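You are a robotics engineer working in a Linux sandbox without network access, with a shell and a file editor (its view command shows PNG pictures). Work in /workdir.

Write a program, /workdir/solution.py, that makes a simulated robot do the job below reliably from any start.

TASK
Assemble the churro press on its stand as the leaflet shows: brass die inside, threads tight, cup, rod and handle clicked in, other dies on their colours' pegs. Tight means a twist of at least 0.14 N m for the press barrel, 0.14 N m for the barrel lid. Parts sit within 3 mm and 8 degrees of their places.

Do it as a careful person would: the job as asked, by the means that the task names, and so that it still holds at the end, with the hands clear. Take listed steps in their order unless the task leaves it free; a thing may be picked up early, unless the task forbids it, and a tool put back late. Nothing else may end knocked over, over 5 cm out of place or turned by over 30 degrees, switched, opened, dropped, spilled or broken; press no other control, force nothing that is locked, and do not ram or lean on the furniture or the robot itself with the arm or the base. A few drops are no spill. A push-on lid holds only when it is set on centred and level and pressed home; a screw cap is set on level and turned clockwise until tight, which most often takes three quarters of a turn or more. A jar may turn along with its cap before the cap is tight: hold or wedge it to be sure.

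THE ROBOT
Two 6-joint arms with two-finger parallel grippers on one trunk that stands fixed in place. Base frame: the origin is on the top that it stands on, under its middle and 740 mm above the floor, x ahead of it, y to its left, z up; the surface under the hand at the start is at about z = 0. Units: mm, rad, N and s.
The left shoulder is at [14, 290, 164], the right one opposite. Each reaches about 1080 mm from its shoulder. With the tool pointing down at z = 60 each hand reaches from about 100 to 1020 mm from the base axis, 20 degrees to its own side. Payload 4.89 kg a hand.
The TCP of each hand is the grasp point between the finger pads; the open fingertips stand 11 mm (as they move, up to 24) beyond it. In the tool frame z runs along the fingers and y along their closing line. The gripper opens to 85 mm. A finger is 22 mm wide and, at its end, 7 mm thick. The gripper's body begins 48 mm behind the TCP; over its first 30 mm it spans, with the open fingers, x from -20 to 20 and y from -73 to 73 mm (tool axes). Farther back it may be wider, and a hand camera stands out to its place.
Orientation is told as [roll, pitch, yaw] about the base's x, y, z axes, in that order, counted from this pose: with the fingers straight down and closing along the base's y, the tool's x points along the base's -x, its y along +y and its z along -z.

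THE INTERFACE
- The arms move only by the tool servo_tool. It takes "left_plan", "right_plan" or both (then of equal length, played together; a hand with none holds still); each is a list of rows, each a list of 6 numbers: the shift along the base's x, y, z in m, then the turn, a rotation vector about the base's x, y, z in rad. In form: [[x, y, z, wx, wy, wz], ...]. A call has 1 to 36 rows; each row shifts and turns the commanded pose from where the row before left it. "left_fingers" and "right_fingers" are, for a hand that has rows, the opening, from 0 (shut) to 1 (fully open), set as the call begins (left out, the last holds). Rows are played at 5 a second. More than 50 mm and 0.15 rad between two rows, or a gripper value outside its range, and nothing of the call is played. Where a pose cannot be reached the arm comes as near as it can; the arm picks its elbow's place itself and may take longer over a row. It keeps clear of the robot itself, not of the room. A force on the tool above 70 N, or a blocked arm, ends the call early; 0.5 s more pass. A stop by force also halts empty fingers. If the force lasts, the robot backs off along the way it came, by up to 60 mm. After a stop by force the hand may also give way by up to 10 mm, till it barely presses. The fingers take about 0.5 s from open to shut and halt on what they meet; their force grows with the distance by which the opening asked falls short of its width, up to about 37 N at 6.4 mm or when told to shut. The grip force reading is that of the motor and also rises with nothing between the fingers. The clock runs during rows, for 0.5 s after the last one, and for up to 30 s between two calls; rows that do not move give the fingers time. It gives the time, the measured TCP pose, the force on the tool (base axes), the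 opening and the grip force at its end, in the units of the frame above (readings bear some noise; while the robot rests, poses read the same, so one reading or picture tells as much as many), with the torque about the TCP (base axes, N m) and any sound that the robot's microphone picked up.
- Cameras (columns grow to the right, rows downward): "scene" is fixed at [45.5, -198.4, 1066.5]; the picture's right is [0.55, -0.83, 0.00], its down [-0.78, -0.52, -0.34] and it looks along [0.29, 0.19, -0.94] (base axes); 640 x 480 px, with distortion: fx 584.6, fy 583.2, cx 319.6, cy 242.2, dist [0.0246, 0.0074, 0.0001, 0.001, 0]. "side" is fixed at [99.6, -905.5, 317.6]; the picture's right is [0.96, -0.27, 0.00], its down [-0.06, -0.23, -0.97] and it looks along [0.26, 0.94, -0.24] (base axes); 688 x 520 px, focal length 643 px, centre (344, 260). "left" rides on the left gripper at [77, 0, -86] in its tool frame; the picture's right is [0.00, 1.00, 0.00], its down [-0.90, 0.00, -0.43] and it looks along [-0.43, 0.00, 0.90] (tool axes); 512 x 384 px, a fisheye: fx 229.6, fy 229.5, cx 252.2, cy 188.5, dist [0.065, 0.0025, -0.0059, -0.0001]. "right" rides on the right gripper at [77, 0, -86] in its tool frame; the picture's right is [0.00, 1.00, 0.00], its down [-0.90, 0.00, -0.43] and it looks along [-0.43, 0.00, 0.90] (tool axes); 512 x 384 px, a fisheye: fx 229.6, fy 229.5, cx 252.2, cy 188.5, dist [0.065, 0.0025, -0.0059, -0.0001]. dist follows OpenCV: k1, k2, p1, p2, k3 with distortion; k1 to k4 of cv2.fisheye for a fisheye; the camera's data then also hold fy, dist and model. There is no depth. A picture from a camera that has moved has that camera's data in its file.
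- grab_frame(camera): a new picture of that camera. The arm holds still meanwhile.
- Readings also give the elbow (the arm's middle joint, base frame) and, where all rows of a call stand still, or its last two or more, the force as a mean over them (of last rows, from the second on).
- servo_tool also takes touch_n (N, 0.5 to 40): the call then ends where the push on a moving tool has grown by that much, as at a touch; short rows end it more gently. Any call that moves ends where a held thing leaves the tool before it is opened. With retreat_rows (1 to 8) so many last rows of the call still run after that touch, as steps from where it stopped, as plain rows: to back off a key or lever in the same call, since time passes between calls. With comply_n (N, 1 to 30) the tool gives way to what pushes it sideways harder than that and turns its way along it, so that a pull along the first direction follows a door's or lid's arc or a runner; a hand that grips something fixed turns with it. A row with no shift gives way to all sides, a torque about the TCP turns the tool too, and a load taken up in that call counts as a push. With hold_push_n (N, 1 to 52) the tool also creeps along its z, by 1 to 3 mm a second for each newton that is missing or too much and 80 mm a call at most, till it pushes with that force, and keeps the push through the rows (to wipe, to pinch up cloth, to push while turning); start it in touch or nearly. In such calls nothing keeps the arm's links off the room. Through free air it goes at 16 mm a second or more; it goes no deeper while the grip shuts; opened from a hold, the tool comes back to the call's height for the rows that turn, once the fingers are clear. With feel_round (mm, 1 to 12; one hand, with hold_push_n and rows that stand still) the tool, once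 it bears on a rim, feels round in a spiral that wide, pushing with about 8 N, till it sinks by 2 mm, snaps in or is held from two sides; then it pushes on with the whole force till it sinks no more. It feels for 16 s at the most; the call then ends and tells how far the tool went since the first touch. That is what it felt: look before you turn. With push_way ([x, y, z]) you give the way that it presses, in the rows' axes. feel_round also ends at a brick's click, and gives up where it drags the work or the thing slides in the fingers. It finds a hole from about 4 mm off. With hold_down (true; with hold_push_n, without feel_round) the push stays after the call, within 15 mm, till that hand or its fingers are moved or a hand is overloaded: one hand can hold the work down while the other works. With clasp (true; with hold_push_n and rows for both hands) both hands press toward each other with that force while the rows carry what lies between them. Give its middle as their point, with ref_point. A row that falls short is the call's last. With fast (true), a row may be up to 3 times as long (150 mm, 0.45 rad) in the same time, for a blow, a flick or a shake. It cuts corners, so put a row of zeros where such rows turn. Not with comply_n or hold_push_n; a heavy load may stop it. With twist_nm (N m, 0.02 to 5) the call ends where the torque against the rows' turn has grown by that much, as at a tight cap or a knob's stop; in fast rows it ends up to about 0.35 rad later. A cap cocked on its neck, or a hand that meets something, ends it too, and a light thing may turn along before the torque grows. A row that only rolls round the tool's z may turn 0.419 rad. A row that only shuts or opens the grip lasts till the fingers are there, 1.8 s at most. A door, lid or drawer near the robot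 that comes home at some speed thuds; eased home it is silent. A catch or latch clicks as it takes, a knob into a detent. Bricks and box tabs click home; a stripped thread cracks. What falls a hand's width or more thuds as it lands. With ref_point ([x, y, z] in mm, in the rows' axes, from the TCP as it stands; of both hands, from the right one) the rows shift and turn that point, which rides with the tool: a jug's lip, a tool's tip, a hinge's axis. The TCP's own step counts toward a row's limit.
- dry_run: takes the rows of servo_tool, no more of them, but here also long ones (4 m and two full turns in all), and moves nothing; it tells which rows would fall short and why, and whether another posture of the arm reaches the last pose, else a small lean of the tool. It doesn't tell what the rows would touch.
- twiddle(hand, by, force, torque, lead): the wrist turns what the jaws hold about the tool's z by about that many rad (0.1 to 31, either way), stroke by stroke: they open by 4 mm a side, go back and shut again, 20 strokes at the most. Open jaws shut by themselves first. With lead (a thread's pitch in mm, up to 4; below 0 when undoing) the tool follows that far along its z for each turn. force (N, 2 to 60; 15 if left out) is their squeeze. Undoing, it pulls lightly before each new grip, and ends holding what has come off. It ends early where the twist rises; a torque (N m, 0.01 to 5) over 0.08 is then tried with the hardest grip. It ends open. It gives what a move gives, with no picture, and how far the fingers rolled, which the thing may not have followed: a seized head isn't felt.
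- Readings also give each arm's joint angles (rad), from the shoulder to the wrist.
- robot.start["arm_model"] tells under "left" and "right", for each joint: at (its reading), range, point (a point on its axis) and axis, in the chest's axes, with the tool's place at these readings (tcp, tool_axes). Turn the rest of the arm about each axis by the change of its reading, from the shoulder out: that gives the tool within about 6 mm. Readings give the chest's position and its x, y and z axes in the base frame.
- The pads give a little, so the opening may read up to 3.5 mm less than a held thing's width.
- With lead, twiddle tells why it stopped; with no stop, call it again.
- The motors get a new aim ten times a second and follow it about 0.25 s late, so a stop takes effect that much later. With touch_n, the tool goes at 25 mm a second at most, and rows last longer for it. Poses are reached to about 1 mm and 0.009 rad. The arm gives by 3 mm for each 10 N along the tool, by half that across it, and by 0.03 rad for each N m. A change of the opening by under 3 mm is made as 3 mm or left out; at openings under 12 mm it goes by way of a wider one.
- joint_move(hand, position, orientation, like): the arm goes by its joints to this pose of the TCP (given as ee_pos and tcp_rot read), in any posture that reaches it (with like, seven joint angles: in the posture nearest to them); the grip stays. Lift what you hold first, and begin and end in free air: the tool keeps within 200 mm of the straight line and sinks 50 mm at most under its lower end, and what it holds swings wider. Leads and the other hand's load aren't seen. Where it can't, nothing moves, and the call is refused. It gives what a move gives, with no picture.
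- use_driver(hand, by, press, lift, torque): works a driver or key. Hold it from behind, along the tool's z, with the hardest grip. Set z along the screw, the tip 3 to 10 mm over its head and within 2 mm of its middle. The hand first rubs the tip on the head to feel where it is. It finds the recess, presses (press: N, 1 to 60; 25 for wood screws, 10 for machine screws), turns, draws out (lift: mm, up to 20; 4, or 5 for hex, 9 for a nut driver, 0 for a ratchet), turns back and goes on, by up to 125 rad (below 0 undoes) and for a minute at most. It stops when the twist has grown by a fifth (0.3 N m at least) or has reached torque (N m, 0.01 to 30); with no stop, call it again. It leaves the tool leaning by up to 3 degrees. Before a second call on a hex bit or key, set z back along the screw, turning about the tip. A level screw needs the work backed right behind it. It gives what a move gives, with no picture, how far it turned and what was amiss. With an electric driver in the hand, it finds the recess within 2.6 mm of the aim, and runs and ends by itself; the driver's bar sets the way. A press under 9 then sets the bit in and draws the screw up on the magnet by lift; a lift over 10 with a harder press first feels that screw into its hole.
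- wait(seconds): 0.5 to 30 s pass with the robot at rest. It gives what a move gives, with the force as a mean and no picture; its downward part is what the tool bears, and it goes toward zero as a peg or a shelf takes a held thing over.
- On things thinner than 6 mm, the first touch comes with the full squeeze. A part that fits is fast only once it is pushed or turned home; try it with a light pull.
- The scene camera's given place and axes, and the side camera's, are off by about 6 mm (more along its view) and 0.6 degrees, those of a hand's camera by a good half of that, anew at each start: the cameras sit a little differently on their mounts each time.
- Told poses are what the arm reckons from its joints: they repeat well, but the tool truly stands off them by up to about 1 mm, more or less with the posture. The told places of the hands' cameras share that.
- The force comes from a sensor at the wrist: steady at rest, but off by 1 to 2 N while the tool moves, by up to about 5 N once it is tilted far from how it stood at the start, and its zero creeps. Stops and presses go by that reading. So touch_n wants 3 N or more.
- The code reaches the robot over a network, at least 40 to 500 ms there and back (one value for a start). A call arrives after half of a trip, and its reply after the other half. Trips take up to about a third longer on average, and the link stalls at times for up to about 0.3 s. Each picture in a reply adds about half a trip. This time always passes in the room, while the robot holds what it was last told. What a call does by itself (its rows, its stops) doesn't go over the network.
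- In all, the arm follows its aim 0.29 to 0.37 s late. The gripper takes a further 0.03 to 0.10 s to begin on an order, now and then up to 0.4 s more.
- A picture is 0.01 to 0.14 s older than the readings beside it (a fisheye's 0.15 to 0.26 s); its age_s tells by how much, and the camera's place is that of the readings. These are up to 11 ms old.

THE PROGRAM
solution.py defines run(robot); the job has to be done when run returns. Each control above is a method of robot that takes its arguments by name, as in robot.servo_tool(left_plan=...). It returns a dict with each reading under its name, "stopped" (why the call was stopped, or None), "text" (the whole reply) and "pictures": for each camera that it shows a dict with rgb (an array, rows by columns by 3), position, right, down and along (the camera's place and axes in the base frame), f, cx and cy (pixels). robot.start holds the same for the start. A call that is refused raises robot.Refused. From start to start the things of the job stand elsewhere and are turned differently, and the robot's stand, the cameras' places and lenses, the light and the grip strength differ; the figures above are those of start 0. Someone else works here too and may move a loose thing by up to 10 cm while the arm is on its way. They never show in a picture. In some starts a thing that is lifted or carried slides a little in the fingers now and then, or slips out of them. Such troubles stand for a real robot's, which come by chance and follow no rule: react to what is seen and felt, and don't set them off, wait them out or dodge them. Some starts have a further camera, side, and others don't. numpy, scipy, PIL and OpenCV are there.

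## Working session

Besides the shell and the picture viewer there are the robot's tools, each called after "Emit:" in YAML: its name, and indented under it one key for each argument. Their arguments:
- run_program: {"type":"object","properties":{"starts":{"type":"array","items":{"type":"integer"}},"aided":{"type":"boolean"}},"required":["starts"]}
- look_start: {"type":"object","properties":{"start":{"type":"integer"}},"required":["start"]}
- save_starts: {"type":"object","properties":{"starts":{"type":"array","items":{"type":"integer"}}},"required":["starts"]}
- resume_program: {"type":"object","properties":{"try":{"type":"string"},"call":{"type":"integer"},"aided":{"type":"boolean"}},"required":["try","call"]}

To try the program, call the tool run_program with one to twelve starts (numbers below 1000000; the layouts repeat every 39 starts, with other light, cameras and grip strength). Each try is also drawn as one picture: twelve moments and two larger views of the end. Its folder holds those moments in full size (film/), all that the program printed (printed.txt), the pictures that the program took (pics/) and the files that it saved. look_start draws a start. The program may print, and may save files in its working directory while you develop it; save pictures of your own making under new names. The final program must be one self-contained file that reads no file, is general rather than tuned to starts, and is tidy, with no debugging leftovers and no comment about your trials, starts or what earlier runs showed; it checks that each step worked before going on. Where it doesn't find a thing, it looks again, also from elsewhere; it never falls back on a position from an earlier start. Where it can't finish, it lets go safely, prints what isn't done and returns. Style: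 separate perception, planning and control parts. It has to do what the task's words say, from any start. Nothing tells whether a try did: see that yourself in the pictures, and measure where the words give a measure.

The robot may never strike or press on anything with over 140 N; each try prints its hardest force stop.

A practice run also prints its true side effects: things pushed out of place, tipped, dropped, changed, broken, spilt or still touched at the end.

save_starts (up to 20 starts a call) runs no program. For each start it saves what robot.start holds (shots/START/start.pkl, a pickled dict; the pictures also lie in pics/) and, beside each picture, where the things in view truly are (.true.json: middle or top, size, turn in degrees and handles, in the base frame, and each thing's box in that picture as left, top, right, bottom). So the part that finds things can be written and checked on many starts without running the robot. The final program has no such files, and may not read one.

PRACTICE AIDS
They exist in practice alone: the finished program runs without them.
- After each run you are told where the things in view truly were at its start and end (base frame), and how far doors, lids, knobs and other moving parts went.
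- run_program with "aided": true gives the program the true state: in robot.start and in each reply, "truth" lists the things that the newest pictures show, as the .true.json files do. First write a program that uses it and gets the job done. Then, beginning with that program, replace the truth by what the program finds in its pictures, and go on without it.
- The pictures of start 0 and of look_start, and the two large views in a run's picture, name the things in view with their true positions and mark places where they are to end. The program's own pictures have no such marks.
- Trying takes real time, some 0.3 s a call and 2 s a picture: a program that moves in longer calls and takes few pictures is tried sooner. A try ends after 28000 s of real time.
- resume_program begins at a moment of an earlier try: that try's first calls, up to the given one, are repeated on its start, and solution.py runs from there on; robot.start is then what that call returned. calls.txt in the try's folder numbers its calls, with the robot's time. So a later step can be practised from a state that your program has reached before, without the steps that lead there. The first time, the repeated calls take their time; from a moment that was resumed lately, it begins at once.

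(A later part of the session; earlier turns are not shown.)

```bash
cd /workdir; cat src/e_planning.py; 
```

```text
# ============================================================================
# Planning
# ============================================================================

FAR = 30.0            # gaps are not told apart beyond this
LEAST_GAP = 1.2       # between the fingers and anything that they are not to touch
GROUND_COMFORT = 3.5  # fingertips need come no nearer to what a part stands on
ROUTE_GAP = 18.0      # kept while travelling
EXIT_GAP = 5.0        # kept on the way out of a narrow place
FLOOR = 70.0          # the hand and its load travel higher than this
APPROACH = 60.0       # length of the straight way to a grasp
HOVER = 14.0          # of a part over the press, before it is lowered
DETOURS = ((0, 0, 0), (0, 0, 90), (110, 0, 0), (-90, 0, 0), (0, 110, 0), (0, -110, 0), (200, 0, 60))


def gaps(points, radii, bodies):
    """For each set of balls its least distance from the table and from each body."""
    radii = np.broadcast_to(radii, points.shape[:-1])
    columns = [np.minimum((points[..., 2] - radii).min(axis=-1), FAR)]
    reach = radii[..., None] + FAR
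    for shape, frame in bodies:
        local = apply(invert(frame), points)
        near = np.all(np.abs(local - (shape.low + shape.high) / 2) < (shape.high - shape.low) / 2 + reach, axis=-1)
        gap = np.full(near.shape, FAR)
        gap[near] = shape.distance(local[near]) - radii[near]
        columns.append(np.minimum(gap.min(axis=-1), FAR))
    return np.stack(columns, axis=-1)


def crowding(gap, comfort, least=LEAST_GAP):
    """A cost that grows as gaps fall under comfort, and is infinite under least."""
    return np.where(gap.min(axis=-1) < least, np.inf, (np.maximum(1 - gap / comfort, 0) ** 2).sum(axis=-1))


class Posture:
    """The elbow-up posture of an arm for a stack of tool poses."""

    UPPER_ARM, FOREARM, WRIST, HAND, OFFSET, ROLL_LIMIT = 425.0, 392.0, 100.0, 242.0, 134.0, 2.95

    def __init__(self, base, tools):
        along = tools[..., :3, 2]
        self.base, self.tools = base, tools
        self.hub = tools[..., :3, 3] - self.HAND * along
        inward = -np.sign(base[1]) * self.OFFSET
        flat = self.hub - base
        span = np.hypot(flat[..., 0], flat[..., 1])
        swivel = np.arctan2(flat[..., 1], flat[..., 0]) - np.arcsin(np.clip(inward / span, -1, 1))
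        out = np.stack([np.cos(swivel), np.sin(swivel), 0 * swivel], axis=-1)
        across = np.cross(Z, out)
        self.link = unit(np.cross(along, across))
        self.sideways = inward * across
        self.knuckle = self.hub - self.WRIST * self.link - self.sideways
        forward, up = ((self.knuckle - base) * out).sum(axis=-1), self.knuckle[..., 2] - base[2]
        stretch = (forward ** 2 + up ** 2 - self.UPPER_ARM ** 2 - self.FOREARM ** 2) / (2 * self.UPPER_ARM * self.FOREARM)
        bend = np.arccos(np.clip(stretch, -1, 1))
        lift = np.arctan2(forward, up) - np.arctan2(self.FOREARM * np.sin(bend), self.UPPER_ARM + self.FOREARM * np.cos(bend))
        self.elbow = base + self.UPPER_ARM * (np.sin(lift)[..., None] * out + np.cos(lift)[..., None] * Z)
        camera = tools[..., :3, 0]
        self.roll = np.arctan2((np.cross(self.link, camera) * along).sum(axis=-1), -(self.link * camera).sum(axis=-1))
        # Each margin is 0 at the edge of what the arm can do, and 1 where it is at ease.
        self.ease = np.min([(span - 200) / 80, (forward - 90) / 80, (2.76 - bend) / 0.2, (bend - 0.35) / 0.6,
                            (0.93 - np.abs((along * across).sum(axis=-1))) / 0.2, (self.link * out).sum(axis=-1) / 0.2,
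                            (self.ROLL_LIMIT - np.abs(self.roll)) / 0.25], axis=0)

    def wrist_spheres(self):
        centres = [self.knuckle + self.sideways * t for t in (-0.1, 0.45, 1)]
        centres += [self.knuckle + (self.elbow - self.knuckle) * t for t in (0.2, 0.4, 0.6)]
        return np.stack(centres, axis=-2), np.array([60, 52, 60, 50, 50, 50.0])

    def shoulder_spheres(self):
        foot = np.broadcast_to(self.base, self.hub.shape)
        centres = [foot - Z * 110, foot, foot + self.sideways * 0.55]
        centres += [foot + self.sideways + (self.elbow - foot) * t for t in np.linspace(0, 1, 8)]
        return np.stack(centres, axis=-2), np.array([85, 75, 68, 72, 62, 55, 55, 55, 55, 60, 65.0])

    def spheres(self, opening, load=np.zeros((0, 3))):
        """The balls of hand, wrist and forearm, and the points of a load given in the tool frame."""
        hand, hand_radii = hand_spheres(opening)
        wrist, wrist_radii = self.wrist_spheres()
        centres = np.concatenate([apply(self.tools, np.vstack([load, hand])), wrist], axis=-2)
        return centres, np.concatenate([np.zeros(len(load)), hand_radii, wrist_radii])

    def strain(self):
        """A cost for postures near the arm's limits or near its own shoulder; infinite beyond them."""
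        hand = apply(self.tools, [(0, 0, 0), (0, 0, -75), (82, 0, -98), (0, 0, -160), (0, 0, -245)])
        shoulder, radii = self.shoulder_spheres()
        apart = np.linalg.norm(hand[..., None, :] - shoulder[..., None, :, :], axis=-1) - radii
        ease = np.minimum(self.ease, ((apart.min(axis=-1) - (45, 65, 36, 45, 55)).min(axis=-1) - 15) / 40)
        return np.where(ease > 0, np.maximum(1 - ease, 0) ** 2, np.inf)


def lean(tools):
    """The angle of the fingers from straight down."""
    return np.arccos(np.clip(-tools[..., 2, 2], -1, 1))


def line(base, start, goal):
    """Tool poses on a straight line, with the wrist rolling the way that its limits allow."""
    ends = Posture(base, np.stack([start, goal]))
    tilt = turn_vector(swing(start[:3, 2], goal[:3, 2]))
    size = max(norm(goal[:3, 3] - start[:3, 3]) / 10, (norm(tilt) + abs(ends.roll[1] - ends.roll[0])) / 0.06)
    share = np.linspace(0, 1, int(size) + 2)[:, None]
    tools = pose(start[:3, 3] + share * (goal[:3, 3] - start[:3, 3]),
                 Rotation.from_rotvec(share * tilt).as_matrix() @ start[:3, :3])
    roll = ends.roll[0] + share * (ends.roll[1] - ends.roll[0])
    return tools @ pose(rotation=Rotation.from_rotvec((Posture(base, tools).roll[:, None] - roll) * Z).as_matrix())


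def routes(base, start, goal, opening, load, bodies):
    """Free ways from start to goal, shortest first; each is a list of straight legs.

    A long way leaves each end by an exit, and crosses in the open between them.
    """
    def survey(tools):
        posture = Posture(base, tools)
        centres, radii = posture.spheres(opening, load)
        return gaps(centres, radii, bodies), posture.ease, (centres[..., 2] - radii).min(axis=-1)

    def legs(corners):
        return [line(base, a, b) for a, b in zip(corners, corners[1:]) if not np.allclose(a, b)]

    def is_free(corners, wanted):
        gap, ease, _ = survey(np.concatenate([corners, *legs(corners)]))
        return np.all(gap >= wanted) and ease.min() > min(end_ease.min(), 0) - 0.3

    def exits(end, gap):
        """(cost, corners) of the ways up from an end, straight or first back along the fingers."""
        for foot in [end] + [backed(end, back) for back in (60, 130) if lean(end) > 0.1]:
            for rise in np.arange(0, max(430 - foot[2, 3], 1), 45):
                gate = shifted(foot, Z * rise)
                if not is_free([end, foot, gate], np.minimum(gap, EXIT_GAP) - 1):
                    break
                room, _, lowest = survey(gate[None])
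                if lowest[0] > FLOOR and room.min() > ROUTE_GAP:
                    yield difference(end, foot)[0] + rise + 1.5 * max(2 * FLOOR - lowest[0], 0), [end, foot, gate]

    end_gaps, end_ease, _ = survey(np.stack([start, goal]))
    if norm(goal[:2, 3] - start[:2, 3]) < 100 and is_free([start, goal], np.minimum(end_gaps.min(axis=0), ROUTE_GAP) - 1):
        yield legs([start, goal])
    ways = [(a + b + difference(out[-1], back[-1])[0] + 1.5 * norm(detour), out, detour, back)
            for (a, out), (b, back) in itertools.product(exits(start, end_gaps[0]), exits(goal, end_gaps[1]))
            for detour in DETOURS]
    for _, out, detour, back in sorted(ways, key=lambda way: way[0])[:600]:
        across = line(base, out[-1], back[-1])
        middle = [shifted(across[len(across) // 2], detour)] if any(detour) else []
        if is_free([out[-1], *middle, back[-1]], ROUTE_GAP - 3):
            yield legs([*out, *middle, *back[::-1]])


def turns(count):
    return np.stack([spin(2 * np.pi * k / count) for k in range(count)])


def standing_cost(arm, steps, bodies, comfort, least=LEAST_GAP):
    """The cost, for each candidate, of having the hand at all the (tools, opening) steps."""
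    base, bodies = arm.base, [*bodies, arm.other.body(arm.other.home)]
    comfort = np.array([GROUND_COMFORT] + [GROUND_COMFORT if shape in (BOARD, STAND) else comfort for shape, _ in bodies])
    cost = (lean(steps[0][0]) / 0.5) ** 2
    cost += (np.linalg.norm(steps[0][0][:, :2, 3] - base[:2], axis=1) / 800) ** 6
    cost += (np.maximum(-np.sign(base[1]) * steps[0][0][:, 1, 3], 0) / 300) ** 4
    for tools, opening in steps:
        cost += Posture(base, tools).strain() / len(steps)
    for tools, opening in steps:
        alive = np.isfinite(cost)
        if alive.any():
            gap = gaps(*Posture(base, tools[alive]).spheres(opening), bodies)
            cost[alive] += 3 * crowding(gap, comfort, least) / len(steps)
    return cost


def stands_free(scene, arm, tool):
    return np.isfinite(standing_cost(arm, [(tool[None], FULL_OPENING)], scene.obstacles(), FAR, ROUTE_GAP)[0])


def backed(tools, distance):
    return tools @ pose((0, 0, -distance))


class Grasp:
    """A way to hold a part: the tool's pose in the part's frame, and the width held."""

    def __init__(self, tool, width, cost=0.0):
        self.tool, self.width, self.cost = tool, width, cost
        self.approach_opening = min(width + 16, FULL_OPENING)
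        self.release_opening = width + 9

    def load(self, part):
        """The part's outline in the tool frame."""
        return apply(invert(self.tool), part.skin)

    def pick_cost(self, arm, tools, bodies):
        steps = [(tools, self.width + 3), (tools, self.approach_opening), (shifted(tools, Z * 30), self.width + 3)]
        steps += [(backed(tools, share * APPROACH), self.approach_opening) for share in (0.2, 0.5, 1)]
        return standing_cost(arm, steps, bodies, comfort=10)

    def place_cost(self, arm, tools, rise, bodies):
        steps = [(tools, self.width)] + [(backed(tools, back), self.release_opening) for back in (0, 30, APPROACH)]
        steps += [(shifted(tools, Z * share * rise), self.width) for share in (0.3, 0.65, 1)]
        steps += [(backed(shifted(tools, Z * rise), back), self.width) for back in (30, APPROACH)]
        return standing_cost(arm, steps, bodies, comfort=10)


def grasps(part):
    """All grasps that close across one of the part's bands, along its y."""
    found = []
    for width, bottom, top in part.bands:
        wall = np.arange(bottom + 0.25, top, 0.5)[:, None] * Z
        tip, (centres, radii) = tip_reach(width), hand_spheres(width + 3)
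        long = top - bottom > 40
        anchors = np.linspace(bottom + 20, top - 12, 6) if long else (top - 3, (top + bottom) / 2)
        depths = (-3, 1.5, 12, 20) if long else (1.5, 4, 6.5, 9, 12)
        for pitch, anchor, depth in itertools.product(np.radians(np.arange(-180, 180, 10)), anchors,
                                                      (12, 20) if long and width > 20 else depths):
            tool = pose(Z * anchor, tool_rotation(0, pitch)) @ pose(Z * (depth - tip))
            local = apply(invert(tool), wall)
            touching = (np.abs(local[:, 0]) < 9.5) & (local[:, 2] < tip) & (local[:, 2] > tip - 36)
            if touching.sum() >= 10 and (part.shape.distance(apply(tool, centres)) - radii).min() > LEAST_GAP:
                contact = touching.sum() / min(len(wall), 44)
                off_centre = abs(local[touching, 0].mean()) / 9
                found.append(Grasp(tool, width, 5 * max(1 - contact, 0) ** 2 + off_centre ** 2))
    return found


class Goal:
    """Where a part is to be set down, from how high above, and how many turns of it are alike."""

    def __init__(self, frame, rise, order=0, is_seat=False):
        self.frame, self.rise, self.order, self.is_seat = frame, rise, order, is_seat


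def seat_goal(scene, part):
    frame = scene.stand @ pose((*part.seat[:2], part.rest))
    return Goal(frame, part.entry + HOVER - part.rest, part.order, is_seat=True)


def plan_picks(scene, arms, part, goal):
    """The cheapest (arm, grasp) pairs that take a loose part to its goal, best first."""
    start = scene.loose[part]
    count = goal.order * int(np.ceil(24 / goal.order)) if goal.order else 24
    spins = turns(count)
    usable = np.abs(spins[:, 0, 1]) < 1e-6 if part.oblong else np.ones(count, bool)
    around_start, around_goal = scene.obstacles(), scene.obstacles(without=part)
    sag = max(np.hypot(*start[:2, 2]), np.hypot(*goal.frame[:2, 2]))

    def fixed_cost(grasp):
        return grasp.cost + sag * ((apply(grasp.tool, Z * 10)[2] - part.shape.middle[2]) / 40) ** 2

    def bound(grasp):
        leans = np.array([lean(frame @ spins @ grasp.tool).min() for frame in (start, goal.frame)])
        return fixed_cost(grasp) + ((leans / 0.5) ** 2).sum() if leans.max() < 1.15 else np.inf

    options = []
    for least, grasp in sorted(((bound(g), g) for g in grasps(part)), key=lambda pair: pair[0]):
        if not np.isfinite(least) or (len(options) >= 12 and least > min(o[0] for o in options)):
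            break
        held = spins @ grasp.tool
        for arm in arms:
            placing = grasp.place_cost(arm, goal.frame @ held, goal.rise, around_goal)
            alike = goal.order or count
            placing = np.tile(placing.reshape(alike, -1).min(axis=0), alike)
            chosen = np.flatnonzero(usable & np.isfinite(placing))
            if len(chosen):
                picks = start @ held[chosen]
                cost = fixed_cost(grasp) + placing[chosen] + grasp.pick_cost(arm, picks, around_start)
                cost += arm.travel_cost(picks)
                options += [(c, arm, Grasp(held[k], grasp.width)) for c, k in zip(cost, chosen) if np.isfinite(c)]
    return [option[1:] for option in sorted(options, key=lambda option: option[0])]


def can_carry(scene, arm, part, grasp, goal):
    """Is there a way for the part, once it is lifted in this grasp, to its goal?"""
    lifted, bodies = shifted(scene.loose[part] @ grasp.tool, Z * 30), [*scene.obstacles(without=part), arm.other.body(arm.other.home)]
    overs = [shifted(frame @ grasp.tool, Z * goal.rise) for frame in plan_places(scene, arm, grasp, goal, part)[:2]]
    return any(next(routes(arm.base, lifted, over, grasp.width, grasp.load(part), bodies), None) is not None for over in overs)


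def plan_places(scene, arm, grasp, goal, part):
    """The poses of the held part at its goal that the hand can give it, best first."""
    frames = goal.frame @ turns(goal.order or 24)
    tools = frames @ grasp.tool
    cost = grasp.place_cost(arm, tools, goal.rise, scene.obstacles(without=part)) + arm.travel_cost(tools)
    return [frames[k] for k in np.argsort(cost) if np.isfinite(cost[k])]


def free_spots(scene, part, near):
    """Level places on the table or a board with room all round, best first."""
    spots = grid(400, 20) + (340, 0, 0)
    spots = spots[np.abs(spots[:, 0] - 340) < 150]
    radius = norm(part.shape.high - part.shape.low) / 2
    rim = spots[:, None] + radius * np.array([heading(angle) for angle in np.arange(0, 6.28, 0.4)])
    spots[:, 2] = scene.ground(spots)
    bodies = [*scene.solids(without=part), *scene.clutter, (scene.beyond, pose())]
    room = np.min([shape.distance(apply(invert(frame), spots + 10 * Z)) for shape, frame in bodies], axis=0) - radius
    merit = np.minimum(room, 70) - 0.06 * np.linalg.norm(spots - near, axis=1) - 0.15 * np.abs(spots[:, 0] - 380)
    merit[(room < 10) | (np.ptp(scene.ground(rim), axis=1) > 0)] = -np.inf
    chosen = []
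    for k in np.argsort(-merit)[:np.isfinite(merit).sum()]:
        if all(norm(spots[k] - other) > 90 for other in chosen):
            chosen.append(spots[k])
    return chosen


def resting_goals(scene, part, near, spots=3):
    """Goals for putting a part down in the meantime: upright ones first, then lying ones."""
    lying = [turn(Z * yaw) @ turn(X * np.pi / 2) for yaw in np.arange(0, 6.28, np.pi / 4)]
    for ways in ([np.eye(3)] if part is not ROD else [], lying):
        for spot, way in itertools.product(free_spots(scene, part, near)[:spots], ways):
            frame = pose(spot, way) @ pose(-part.shape.middle)
            frame = shifted(frame, Z * (spot[2] - apply(frame, part.skin)[:, 2].min()))
            yield Goal(frame, 25, 2 if part.oblong and way[2, 2] < 0.5 else 0)


def plan_fetch(scene, arms, part):
    """A goal and the picks for it: the part's seat, or else a rest from which it gets there."""
    seat, start = seat_goal(scene, part), scene.loose[part]
    picks = plan_picks(scene, arms, part, seat)
    if picks:
        return seat, picks
    trial = copy.copy(scene)
    for goal in resting_goals(scene, part, start[:3, 3]):
        trial.loose = {**scene.loose, part: goal.frame}
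        picks = plan_picks(scene, arms, part, goal)
        if picks and plan_picks(trial, arms, part, seat):
            return goal, picks
    return seat, []


def plan_screwing(scene, arms, part):
    """For each arm that can: (stroke, arm, tool), the angle of a stroke and the pose at which it begins."""
    width, bottom, top = part.bands[0]
    height = part.seat[2] + max(top - 26, bottom + 3) + tip_reach(width)
    tool, options = scene.stand @ pose(Z * height, TOOL_DOWN), []
    for arm in arms:
        rolls = np.arange(2.7, -2.71, -0.1)
        tools = np.stack([tool @ spin(Posture(arm.base, tool).roll - roll) for roll in rolls])
        steps = [(tools, width), (tools, width + 10), (backed(tools, APPROACH), width + 10)]
        cost = standing_cost(arm, steps, scene.obstacles(without=part), comfort=10, least=4)
        runs, count = ndimage.label(np.isfinite(cost))
        if count:
            run = np.flatnonzero(runs == np.bincount(runs[runs > 0]).argmax())
            options.append((0.1 * (len(run) - 1), cost[run].mean(), arm, shifted(tools[run[0]], Z * (part.rest - part.seat[2]))))
    return [(stroke, arm, tool) for stroke, cost, arm, tool in sorted(options, key=lambda o: o[1] - o[0]) if stroke > 0.5]


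def plan_pressing(scene, arms, point, opening):
    """The (arm, tool) pairs that set the fingertips straight down on a point, best first."""
    tools = pose(point + Z * tip_reach(opening), TOOL_DOWN) @ turns(24)
    options = []
    for arm in arms:
        cost = standing_cost(arm, [(backed(tools, 3), opening)], scene.obstacles(), comfort=10) + arm.travel_cost(tools)
        options += [(c, arm, tool) for c, tool in zip(cost, tools) if np.isfinite(c)]
    return [option[1:] for option in sorted(options, key=lambda option: option[0])]


def search_pattern(count, pitch=1.2):
    """Level offsets in the tool's x and y, nearest first; the fingers leave more doubt along x."""
    spots = np.array([(i + j % 2 / 2, j * np.sqrt(0.75)) for i in range(-6, 7) for j in range(-5, 6)]) * pitch
    return spots[np.argsort(np.hypot(spots[:, 0] / 1.4, spots[:, 1]), kind="stable")][1:count + 1]


def plan_views(scene, arm, thing, shape, frame, earlier):
    """Tool poses that show a thing well, and from another side than the earlier views; best first."""
    target = apply(frame, shape.middle)
    distance = 75 + 0.3 * norm(shape.high - shape.low)
    choices = list(itertools.product(np.radians(np.arange(0, 360, 22.5)), (0.5, 0.25, 0, -0.25), (0, 45, 100)))
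    tools = np.stack([pose(target, tool_rotation(yaw, pitch)) @ pose((-15, 0, -distance - extra))
                      for yaw, pitch, extra in choices])
    cost = standing_cost(arm, [(tools, FULL_OPENING)], scene.obstacles(), comfort=FAR, least=ROUTE_GAP)
    cost += np.array([extra / 50 for _, _, extra in choices]) + arm.travel_cost(tools)
    eyes = apply(tools, CAMERA_PLACE[None])[:, 0]
    for view in earlier:
        apart = np.arccos(np.clip(unit(eyes - target) @ unit(view.eye - target), -1, 1))
        cost += 6 * np.maximum(1 - apart / 0.8, 0) ** 2
    sight = target + np.linspace(0.08, 0.9, 20)[:, None] * (eyes - target)[:, None]
    cost += 3 * (gaps(sight, 0.0, scene.solids(without=thing))[:, 1:].min(axis=1) < 12)
    return [tools[k] for k in np.argsort(cost) if np.isfinite(cost[k])]
```

```bash
cd /workdir; cat src/f_control.py src/g_look.py 
```

```text
# ============================================================================
# Control
# ============================================================================

STILL = [0.0] * 6
AXIAL_STIFFNESS, LATERAL_STIFFNESS = 3.3, 6.7   # N/mm


class Trouble(Exception):
    """A step went wrong; looking again and trying anew may mend it."""


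class Link:
    """The robot's newest readings, and the sounds heard so far."""

    def __init__(self, robot):
        self.robot, self.readings, self.sounds = robot, dict(robot.start), []

    def call(self, control, **arguments):
        try:
            reply = getattr(self.robot, control)(**arguments)
        except self.robot.Refused as refusal:
            raise Trouble(f"{control} was refused: {refusal}") from refusal
        self.readings.update(reply)
        if reply.get("heard"):
            self.sounds.append(str(reply["heard"]))
        return reply

    def clicked(self, since=0):
        """Has something clicked in since then, and not come out again?"""
        heard = " ".join(self.sounds[since:])
        return max(heard.rfind("snap"), heard.rfind("click")) > heard.rfind("pop")


def row_between(start, goal):
    return [*((goal[:3, 3] - start[:3, 3]) / 1000).tolist(), *turn_vector(goal[:3, :3] @ start[:3, :3].T).tolist()]


def rows_along(tools, pace, turn_pace=0.13):
    """Rows of servo_tool through the poses, at pace mm or turn_pace rad a row."""
    rotations = Rotation.from_matrix(tools[:, :3, :3])
    effort = np.maximum(np.linalg.norm(np.diff(tools[:, :3, 3], axis=0), axis=1) / pace,
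                        (rotations[1:] * rotations[:-1].inv()).magnitude() / turn_pace)
    clock = np.append(0, np.cumsum(effort + 1e-9))
    ticks = np.linspace(0, clock[-1], int(np.ceil(clock[-1])) + 1)
    marks = pose(np.column_stack([np.interp(ticks, clock, column) for column in tools[:, :3, 3].T]),
                 Slerp(clock, rotations)(ticks).as_matrix())
    return [row_between(a, b) for a, b in zip(marks, marks[1:])]


class Arm:
    """One arm with its gripper, wrist sensor and camera."""

    def __init__(self, link, side):
        self.link, self.side = link, side
        shoulder = link.readings["arm_model"][side]["point"][0]
        self.base = np.array(link.readings["chest position"]) + shoulder @ np.array(link.readings["chest axes"])
        self.home = pose((450, np.sign(self.base[1]) * 450, 320), tool_rotation(0, 0.3))
        self.aim, self.other = self.tool, None
        self.mount = invert(self.tool) @ told_pose(link.readings["pictures"][side])
        self.zero = np.zeros(6)
        self.held = self.grasp = None

    def reading(self, name):
        return np.array(self.link.readings[f"{self.side}_{name}"], float)

    @property
    def tool(self):
        return pose(self.reading("ee_pos"), Rotation.from_euler("xyz", self.reading("tcp_rot")).as_matrix() @ TOOL_DOWN)

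    @property
    def opening(self):
        return float(np.clip(self.reading("grip_width"), 0, FULL_OPENING))

    @property
    def force(self):
        return self.reading("contact_force") - self.zero[:3]

    @property
    def twist(self):
        return self.reading("wrist_torque")[2] - self.zero[5]

    @property
    def roll(self):
        return float(Posture(self.base, self.aim).roll)

    @property
    def load(self):
        """The pose of the held part."""
        return self.tool @ invert(self.grasp.tool)

    def holds(self, width):
        return width - 5 < self.opening < width + 3

    def body(self, tool):
        posture = Posture(self.base, tool)
        balls = zip(posture.spheres(self.opening), posture.shoulder_spheres())
        return Spheres(*(np.concatenate(column) for column in balls)), pose()

    def travel_cost(self, tools):
        return (0.05 * np.abs(Posture(self.base, tools).roll - self.roll)
                + np.linalg.norm(tools[:, :3, 3] - self.aim[:3, 3], axis=1) / 2000)

    def play(self, rows, **options):
        """Plays the rows and tells why they were stopped, if they were."""
        for first in range(0, len(rows), 36):
            batch = rows[first:first + 36]
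            stopped = self.link.call("servo_tool", **{f"{self.side}_plan": batch}, **options)["stopped"]
            if stopped or "hold_push_n" in options:
                self.aim = self.tool
            else:
                for row in batch:
                    self.aim = pose(self.aim[:3, 3] + 1000 * np.array(row[:3]), turn(row[3:]) @ self.aim[:3, :3])
            if stopped:
                return stopped
        return None

    def follow(self, tools, pace, rest=0):
        stopped = self.play(rows_along(np.concatenate([[self.aim], tools]), pace) + [STILL] * rest)
        if stopped:
            raise Trouble(f"the {self.side} arm was stopped: {stopped}")

    def move(self, goal, pace=20, rest=0):
        self.follow([goal], pace, rest)

    def settle(self, goal, way):
        """Comes to goal along way; the last step makes up for what the arm fell short before."""
        for back in (4, 0):
            self.move(shifted(goal, -back * way), 12, rest=1)
            self.aim = self.tool

    def can_follow(self, tools):
        marks = [self.aim, *(tools[k] for k in np.unique(np.linspace(0, len(tools) - 1, 14).astype(int)))]
        rows = [row_between(a, b) for a, b in zip(marks, marks[1:])]
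        try:
            return "fall short" not in self.link.call("dry_run", **{f"{self.side}_plan": rows})["text"]
        except Trouble:
            return False

    def travel(self, goal, bodies, then=()):
        """Goes to goal by a free way, if there is one and the poses in then can be reached from it."""
        load = self.grasp.load(self.held) if self.held else np.zeros((0, 3))
        bodies = [*bodies, self.other.body(self.other.tool)]
        for legs in itertools.islice(routes(self.base, self.aim, goal, self.opening, load, bodies), 3):
            if self.can_follow(np.concatenate([*legs, [goal, *then]])):
                for leg in legs:
                    sinking = leg[-1][2, 3] < leg[0][2, 3] - 1 and leg is legs[-1]
                    self.follow(leg, 25 if self.held or sinking else 38, rest=2 * (leg is legs[-1]))
                return True
        return False

    def set_opening(self, opening):
        self.play([STILL] * 3, **{f"{self.side}_fingers": float(np.clip(opening / FULL_OPENING, 0, 1))})

    def tare(self):
        self.play([STILL] * 2)
        self.zero = np.append(self.reading("contact_force"), self.reading("wrist_torque"))

    def touch(self, goal, force=4.0, pace=2.5):
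        """Creeps towards goal and tells whether something stopped the hand."""
        return bool(self.play(rows_along(np.stack([self.aim, goal]), pace) + [STILL], touch_n=force))

    def give_way(self, least=2.0, axes=(1, 1, 1)):
        """Yields along the given base axes till the hand is pushed by less than least."""
        for _ in range(4):
            force = self.force * axes
            if norm(force) < least:
                break
            along = self.aim[:3, 2] * (force @ self.aim[:3, 2])
            step = along / AXIAL_STIFFNESS + (force - along) / LATERAL_STIFFNESS
            self.play([[*(np.clip(step * axes, -15, 15) / 1000).tolist(), 0.0, 0.0, 0.0], STILL, STILL])
        self.aim = self.tool

    def hop(self, spot):
        """Lifts the hand a little, and sets it down over spot; tells whether it sank by more than it rose."""
        up, height = shifted(self.aim, Z * 3.2), self.aim[2, 3]
        over = pose(np.append(spot[:2], up[2, 3]), up[:3, :3])
        corners = [self.aim, up, over, *(shifted(over, -Z * 2.2 * step) for step in range(1, 5))]
        self.play([row_between(a, b) for a, b in zip(corners, corners[1:])] + [STILL], touch_n=3.0)
        return self.tool[2, 3] < height - 2

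    def push_home(self, limit, travel):
        """Pushes down step by step and tells whether a click was heard."""
        sounds, start = len(self.link.sounds), self.tool[2, 3]
        for _ in range(30):
            stopped = self.play([[0.0, 0.0, -0.0012, 0.0, 0.0, 0.0], STILL, STILL])
            if self.link.clicked(sounds):
                return True
            if stopped or self.force[2] > limit or start - self.tool[2, 3] > travel:
                break
        return False

    def twist_about(self, point, angle, pace, twist):
        """Turns about the upright through point under a light push, and tells whether the twist stopped it."""
        steps = [pose(point) @ spin(a) @ pose(-point) @ self.aim for a in np.linspace(0, angle, int(abs(angle) / pace) + 2)]
        rows = [row_between(a, b) for a, b in zip(steps, steps[1:])]
        return bool(self.play(rows, hold_push_n=4, push_way=[0, 0, -1], twist_nm=twist))

    def tighten(self, twist):
        """Turns on in small steps till the twist is reached, and tells whether it was."""
        for _ in range(30):
            if self.twist > twist:
                return True
            if self.roll < 0.03 - Posture.ROLL_LIMIT:
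                break
            self.play([[0.0, 0.0, 0.0, 0.0, 0.0, -0.0105], STILL, STILL])
        return False

    def photograph(self):
        picture = self.link.call("grab_frame", camera=self.side)["pictures"][self.side]
        return View(picture, self.mount, self.tool, self.opening)


# ============================================================================
# Looking about
# ============================================================================

UNSEEN = [(Shape(box((-100, 800), (-700, 700), (0, 145))), pose()), (Shape(box((560, 800), (-400, 400), (0, 265))), pose())]
SURVEY_POSES = (((450, 450, 320), 0.3), ((440, 170, 300), 0.15), ((270, 130, 290), 0.45), ((330, 380, 290), 0.6))
CALIBRATION_POSES = ((-1.5, 0, 190, 25), (0, -0.35, 190, -10), (0, 0, 190, 25), (1.5, 0.35, 180, 50))


class Watcher:
    """Takes the hand cameras to where they see a thing, and keeps the scene up to date."""

    def __init__(self, arms, scene):
        self.arms, self.scene = arms, scene

    def obstacles(self):
        return self.scene.obstacles() + (UNSEEN if self.scene.beyond is None else [])

    def park(self, arm):
        if norm(arm.aim[:3, 3] - arm.home[:3, 3]) > 5 and not arm.travel(arm.home, self.obstacles()):
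            arm.move(shifted(arm.aim, Z * np.clip(400 - arm.aim[2, 3], 0, 80)))
            if not arm.travel(arm.home, self.obstacles()):
                raise Trouble(f"the {arm.side} arm finds no way back")

    def go(self, arm, tool, then=()):
        """Takes the arm to a pose, with the other one out of the way, and tells whether it could."""
        self.park(arm.other)
        return arm.travel(tool, self.obstacles(), then)

    def overview(self, shift=(0, 0, 0)):
        """Views of the whole table, by arm."""
        views = {arm: [] for arm in self.arms}
        for arm in self.arms:
            self.park(arm)
            arm.set_opening(FULL_OPENING)
            for position, pitch in SURVEY_POSES:
                position = np.add(position, shift) * (1, np.sign(arm.base[1]), 1)
                if self.go(arm, pose(position, tool_rotation(0, pitch))):
                    views[arm].append(arm.photograph())
        return views

    def survey(self):
        """Finds the stand, calibrates the cameras on it, and then finds everything else."""
        scene = self.scene
        for arm in self.arms:
            arm.move(shifted(arm.aim, Z * max(340 - arm.aim[2, 3], 0)), 30)
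        for shift in ((0, 0, 0), (-50, -60, 40), (60, 40, 60)):
            own = self.overview(shift)
            views = sum(own.values(), [])
            scene.stand = find_stand(views, scene)
            if scene.stand is not None:
                break
        else:
            raise Trouble("the stand is not to be seen")
        find_furnishings(views, scene)
        find_parts(views, scene, PARTS)
        for arm in self.arms[::-1]:
            self.calibrate(arm, own[arm])
        find_furnishings(views, scene)
        find_parts(views, scene, PARTS)

    def calibrate(self, arm, views):
        centre = self.scene.stand[:3, 3]
        for yaw, pitch, height, offset in CALIBRATION_POSES:
            yaw += bearing(centre - arm.base) / 2
            for share in (1, 0.6):
                tool = pose(centre + offset * heading(share * yaw) + height * Z, tool_rotation(share * yaw, pitch))
                if stands_free(self.scene, arm, tool) and self.go(arm, tool):
                    views = [*views, arm.photograph()]
                    break
        arm.mount, stand = calibrate(views, arm.mount, self.scene.stand)
        self.scene.stand = shifted(stand, -Z * stand[2, 3])

    def close_views(self, thing, shape, frame):
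        """Two views of a thing from different sides, if possible by the nearer arm."""
        views = []
        for arm in sorted(self.arms, key=lambda arm: norm(arm.base - frame[:3, 3])):
            for _ in range(2 - len(views)):
                for tool in plan_views(self.scene, arm, thing, shape, frame, views)[:5]:
                    self.park(arm.other)
                    if arm.opening < FULL_OPENING - 3:
                        arm.set_opening(FULL_OPENING)
                    if self.go(arm, tool):
                        views.append(arm.photograph())
                        break
        return views

    def missed(self, views, middle):
        """The loose parts near middle that the views show to be gone from their places."""
        gone = []
        for part, frame in self.scene.loose.items():
            obstacles = nearby(self.scene.solids(without=part), frame[:3, 3])
            showing = [view for view in views if view.sees(apply(frame, part.core), obstacles).mean() > 0.8]
            if showing and norm(frame[:3, 3] - middle) < 160:
                if edge_agreement(showing, part.shape, frame, obstacles, grid(3, 1)).max() < 0.2:
                    gone.append(part)
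        return gone

    def locate(self, part):
        """Brings the pose of a loose part up to date: by close views, and by a search where it has gone."""
        scene = self.scene
        for search in range(7):
            if part not in scene.loose:
                if search > 1:
                    scene.tumbled.add(part)
                self.search(shift=(-25 * (search % 3), -30 * (search % 2), 10 * search))
                continue
            known = dict(scene.loose)
            middle = apply(known[part], part.shape.middle)
            views = self.close_views(part, part.shape, known[part])
            if not views:
                self.doubt(part)
                continue
            find_parts(views, scene, {part, *self.missed(views, middle)}, centre=middle, half=(170, 170))
            scene.loose = {**{other: frame for other, frame in known.items() if other is not part}, **scene.loose}
            if part not in scene.loose:
                scene.doubted[part].append(known[part][:3, 3])
            elif norm(apply(scene.loose[part], part.shape.middle) - middle) < 25:
                return
        raise Trouble("it is not to be seen")

    def doubt(self, part):
        """Forgets where a part was thought to be, so that it is searched for anew."""
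        self.scene.doubted[part].append(self.scene.loose.pop(part)[:3, 3])

    def search(self, shift=(0, 0, 0)):
        """Looks over the whole table for the stand and the parts that are not mounted."""
        scene = self.scene
        views = sum(self.overview(shift).values(), [])
        stand = find_stand(views, scene)
        if stand is not None:
            scene.stand = stand
        find_parts(views, scene, [part for part in PARTS if part not in scene.mounted])

    def confirm(self, arm, part):
        """Corrects the place of a loose part by this arm's own camera, and tells whether it is still there."""
        view, frame = arm.photograph(), self.scene.loose[part]
        obstacles = nearby(self.scene.solids(without=part), frame[:3, 3])
        fit = level_fit([view], part.shape, frame, (5, 3, 2, 1.5), obstacles, spread=(2, 2, 1e-4))
        if fit.support < 0.45 or difference(fit.pose, frame)[0] > 4:
            return False
        self.scene.loose[part] = fit.pose
        return True

    def check_hold(self, arm, view):
        """Corrects the grasp by what the camera shows of the held part."""
        arm.grasp = Grasp(invert(find_held(view, arm.held, arm.load)) @ arm.tool, arm.grasp.width)

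    def check_press(self, arm, view, focus):
        """Corrects the stand's pose by this arm's own camera, so that it is truest at the point focus of the press."""
        scene, press = self.scene, self.scene.press()
        hiding = [(arm.held.shape, arm.load)] if arm.held else []
        fit = level_fit([view], press, scene.stand, (6, 4, 2.5, 1.5, 1.5), hiding, spread=(3, 3, 0.02))
        stand = fit.pose if fit.support > 0.3 else find_stand([view], scene, centre=scene.stand[:3, 3], half=(240, 240))
        if stand is None:
            self.search()
            raise Trouble("the stand is not where it was")
        scene.stand = Fit([view], press, lambda x: shifted(stand, (*x, 0)), (1.5, 1.5), (4, 2.5, 1.5), hiding, focus=focus).pose

    def is_seated(self, views, part):
        """Do the views show a mounted part at its seat?"""
        frame = self.scene.stand @ pose(self.scene.mounted[part])
        obstacles = self.scene.solids(without=part)
        fit = level_fit(views, part.shape, frame, (4, 2.5, 1.5), obstacles, spread=(1.5, 1.5, 0.02 if part.oblong else 1e-4))
        colour = colour_agreement(views, apply(fit.pose, part.core), part.colour, obstacles)
        return fit.support + 0.3 * min(colour, 0.5) > 0.55 and difference(fit.pose, frame)[0] < 4
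```

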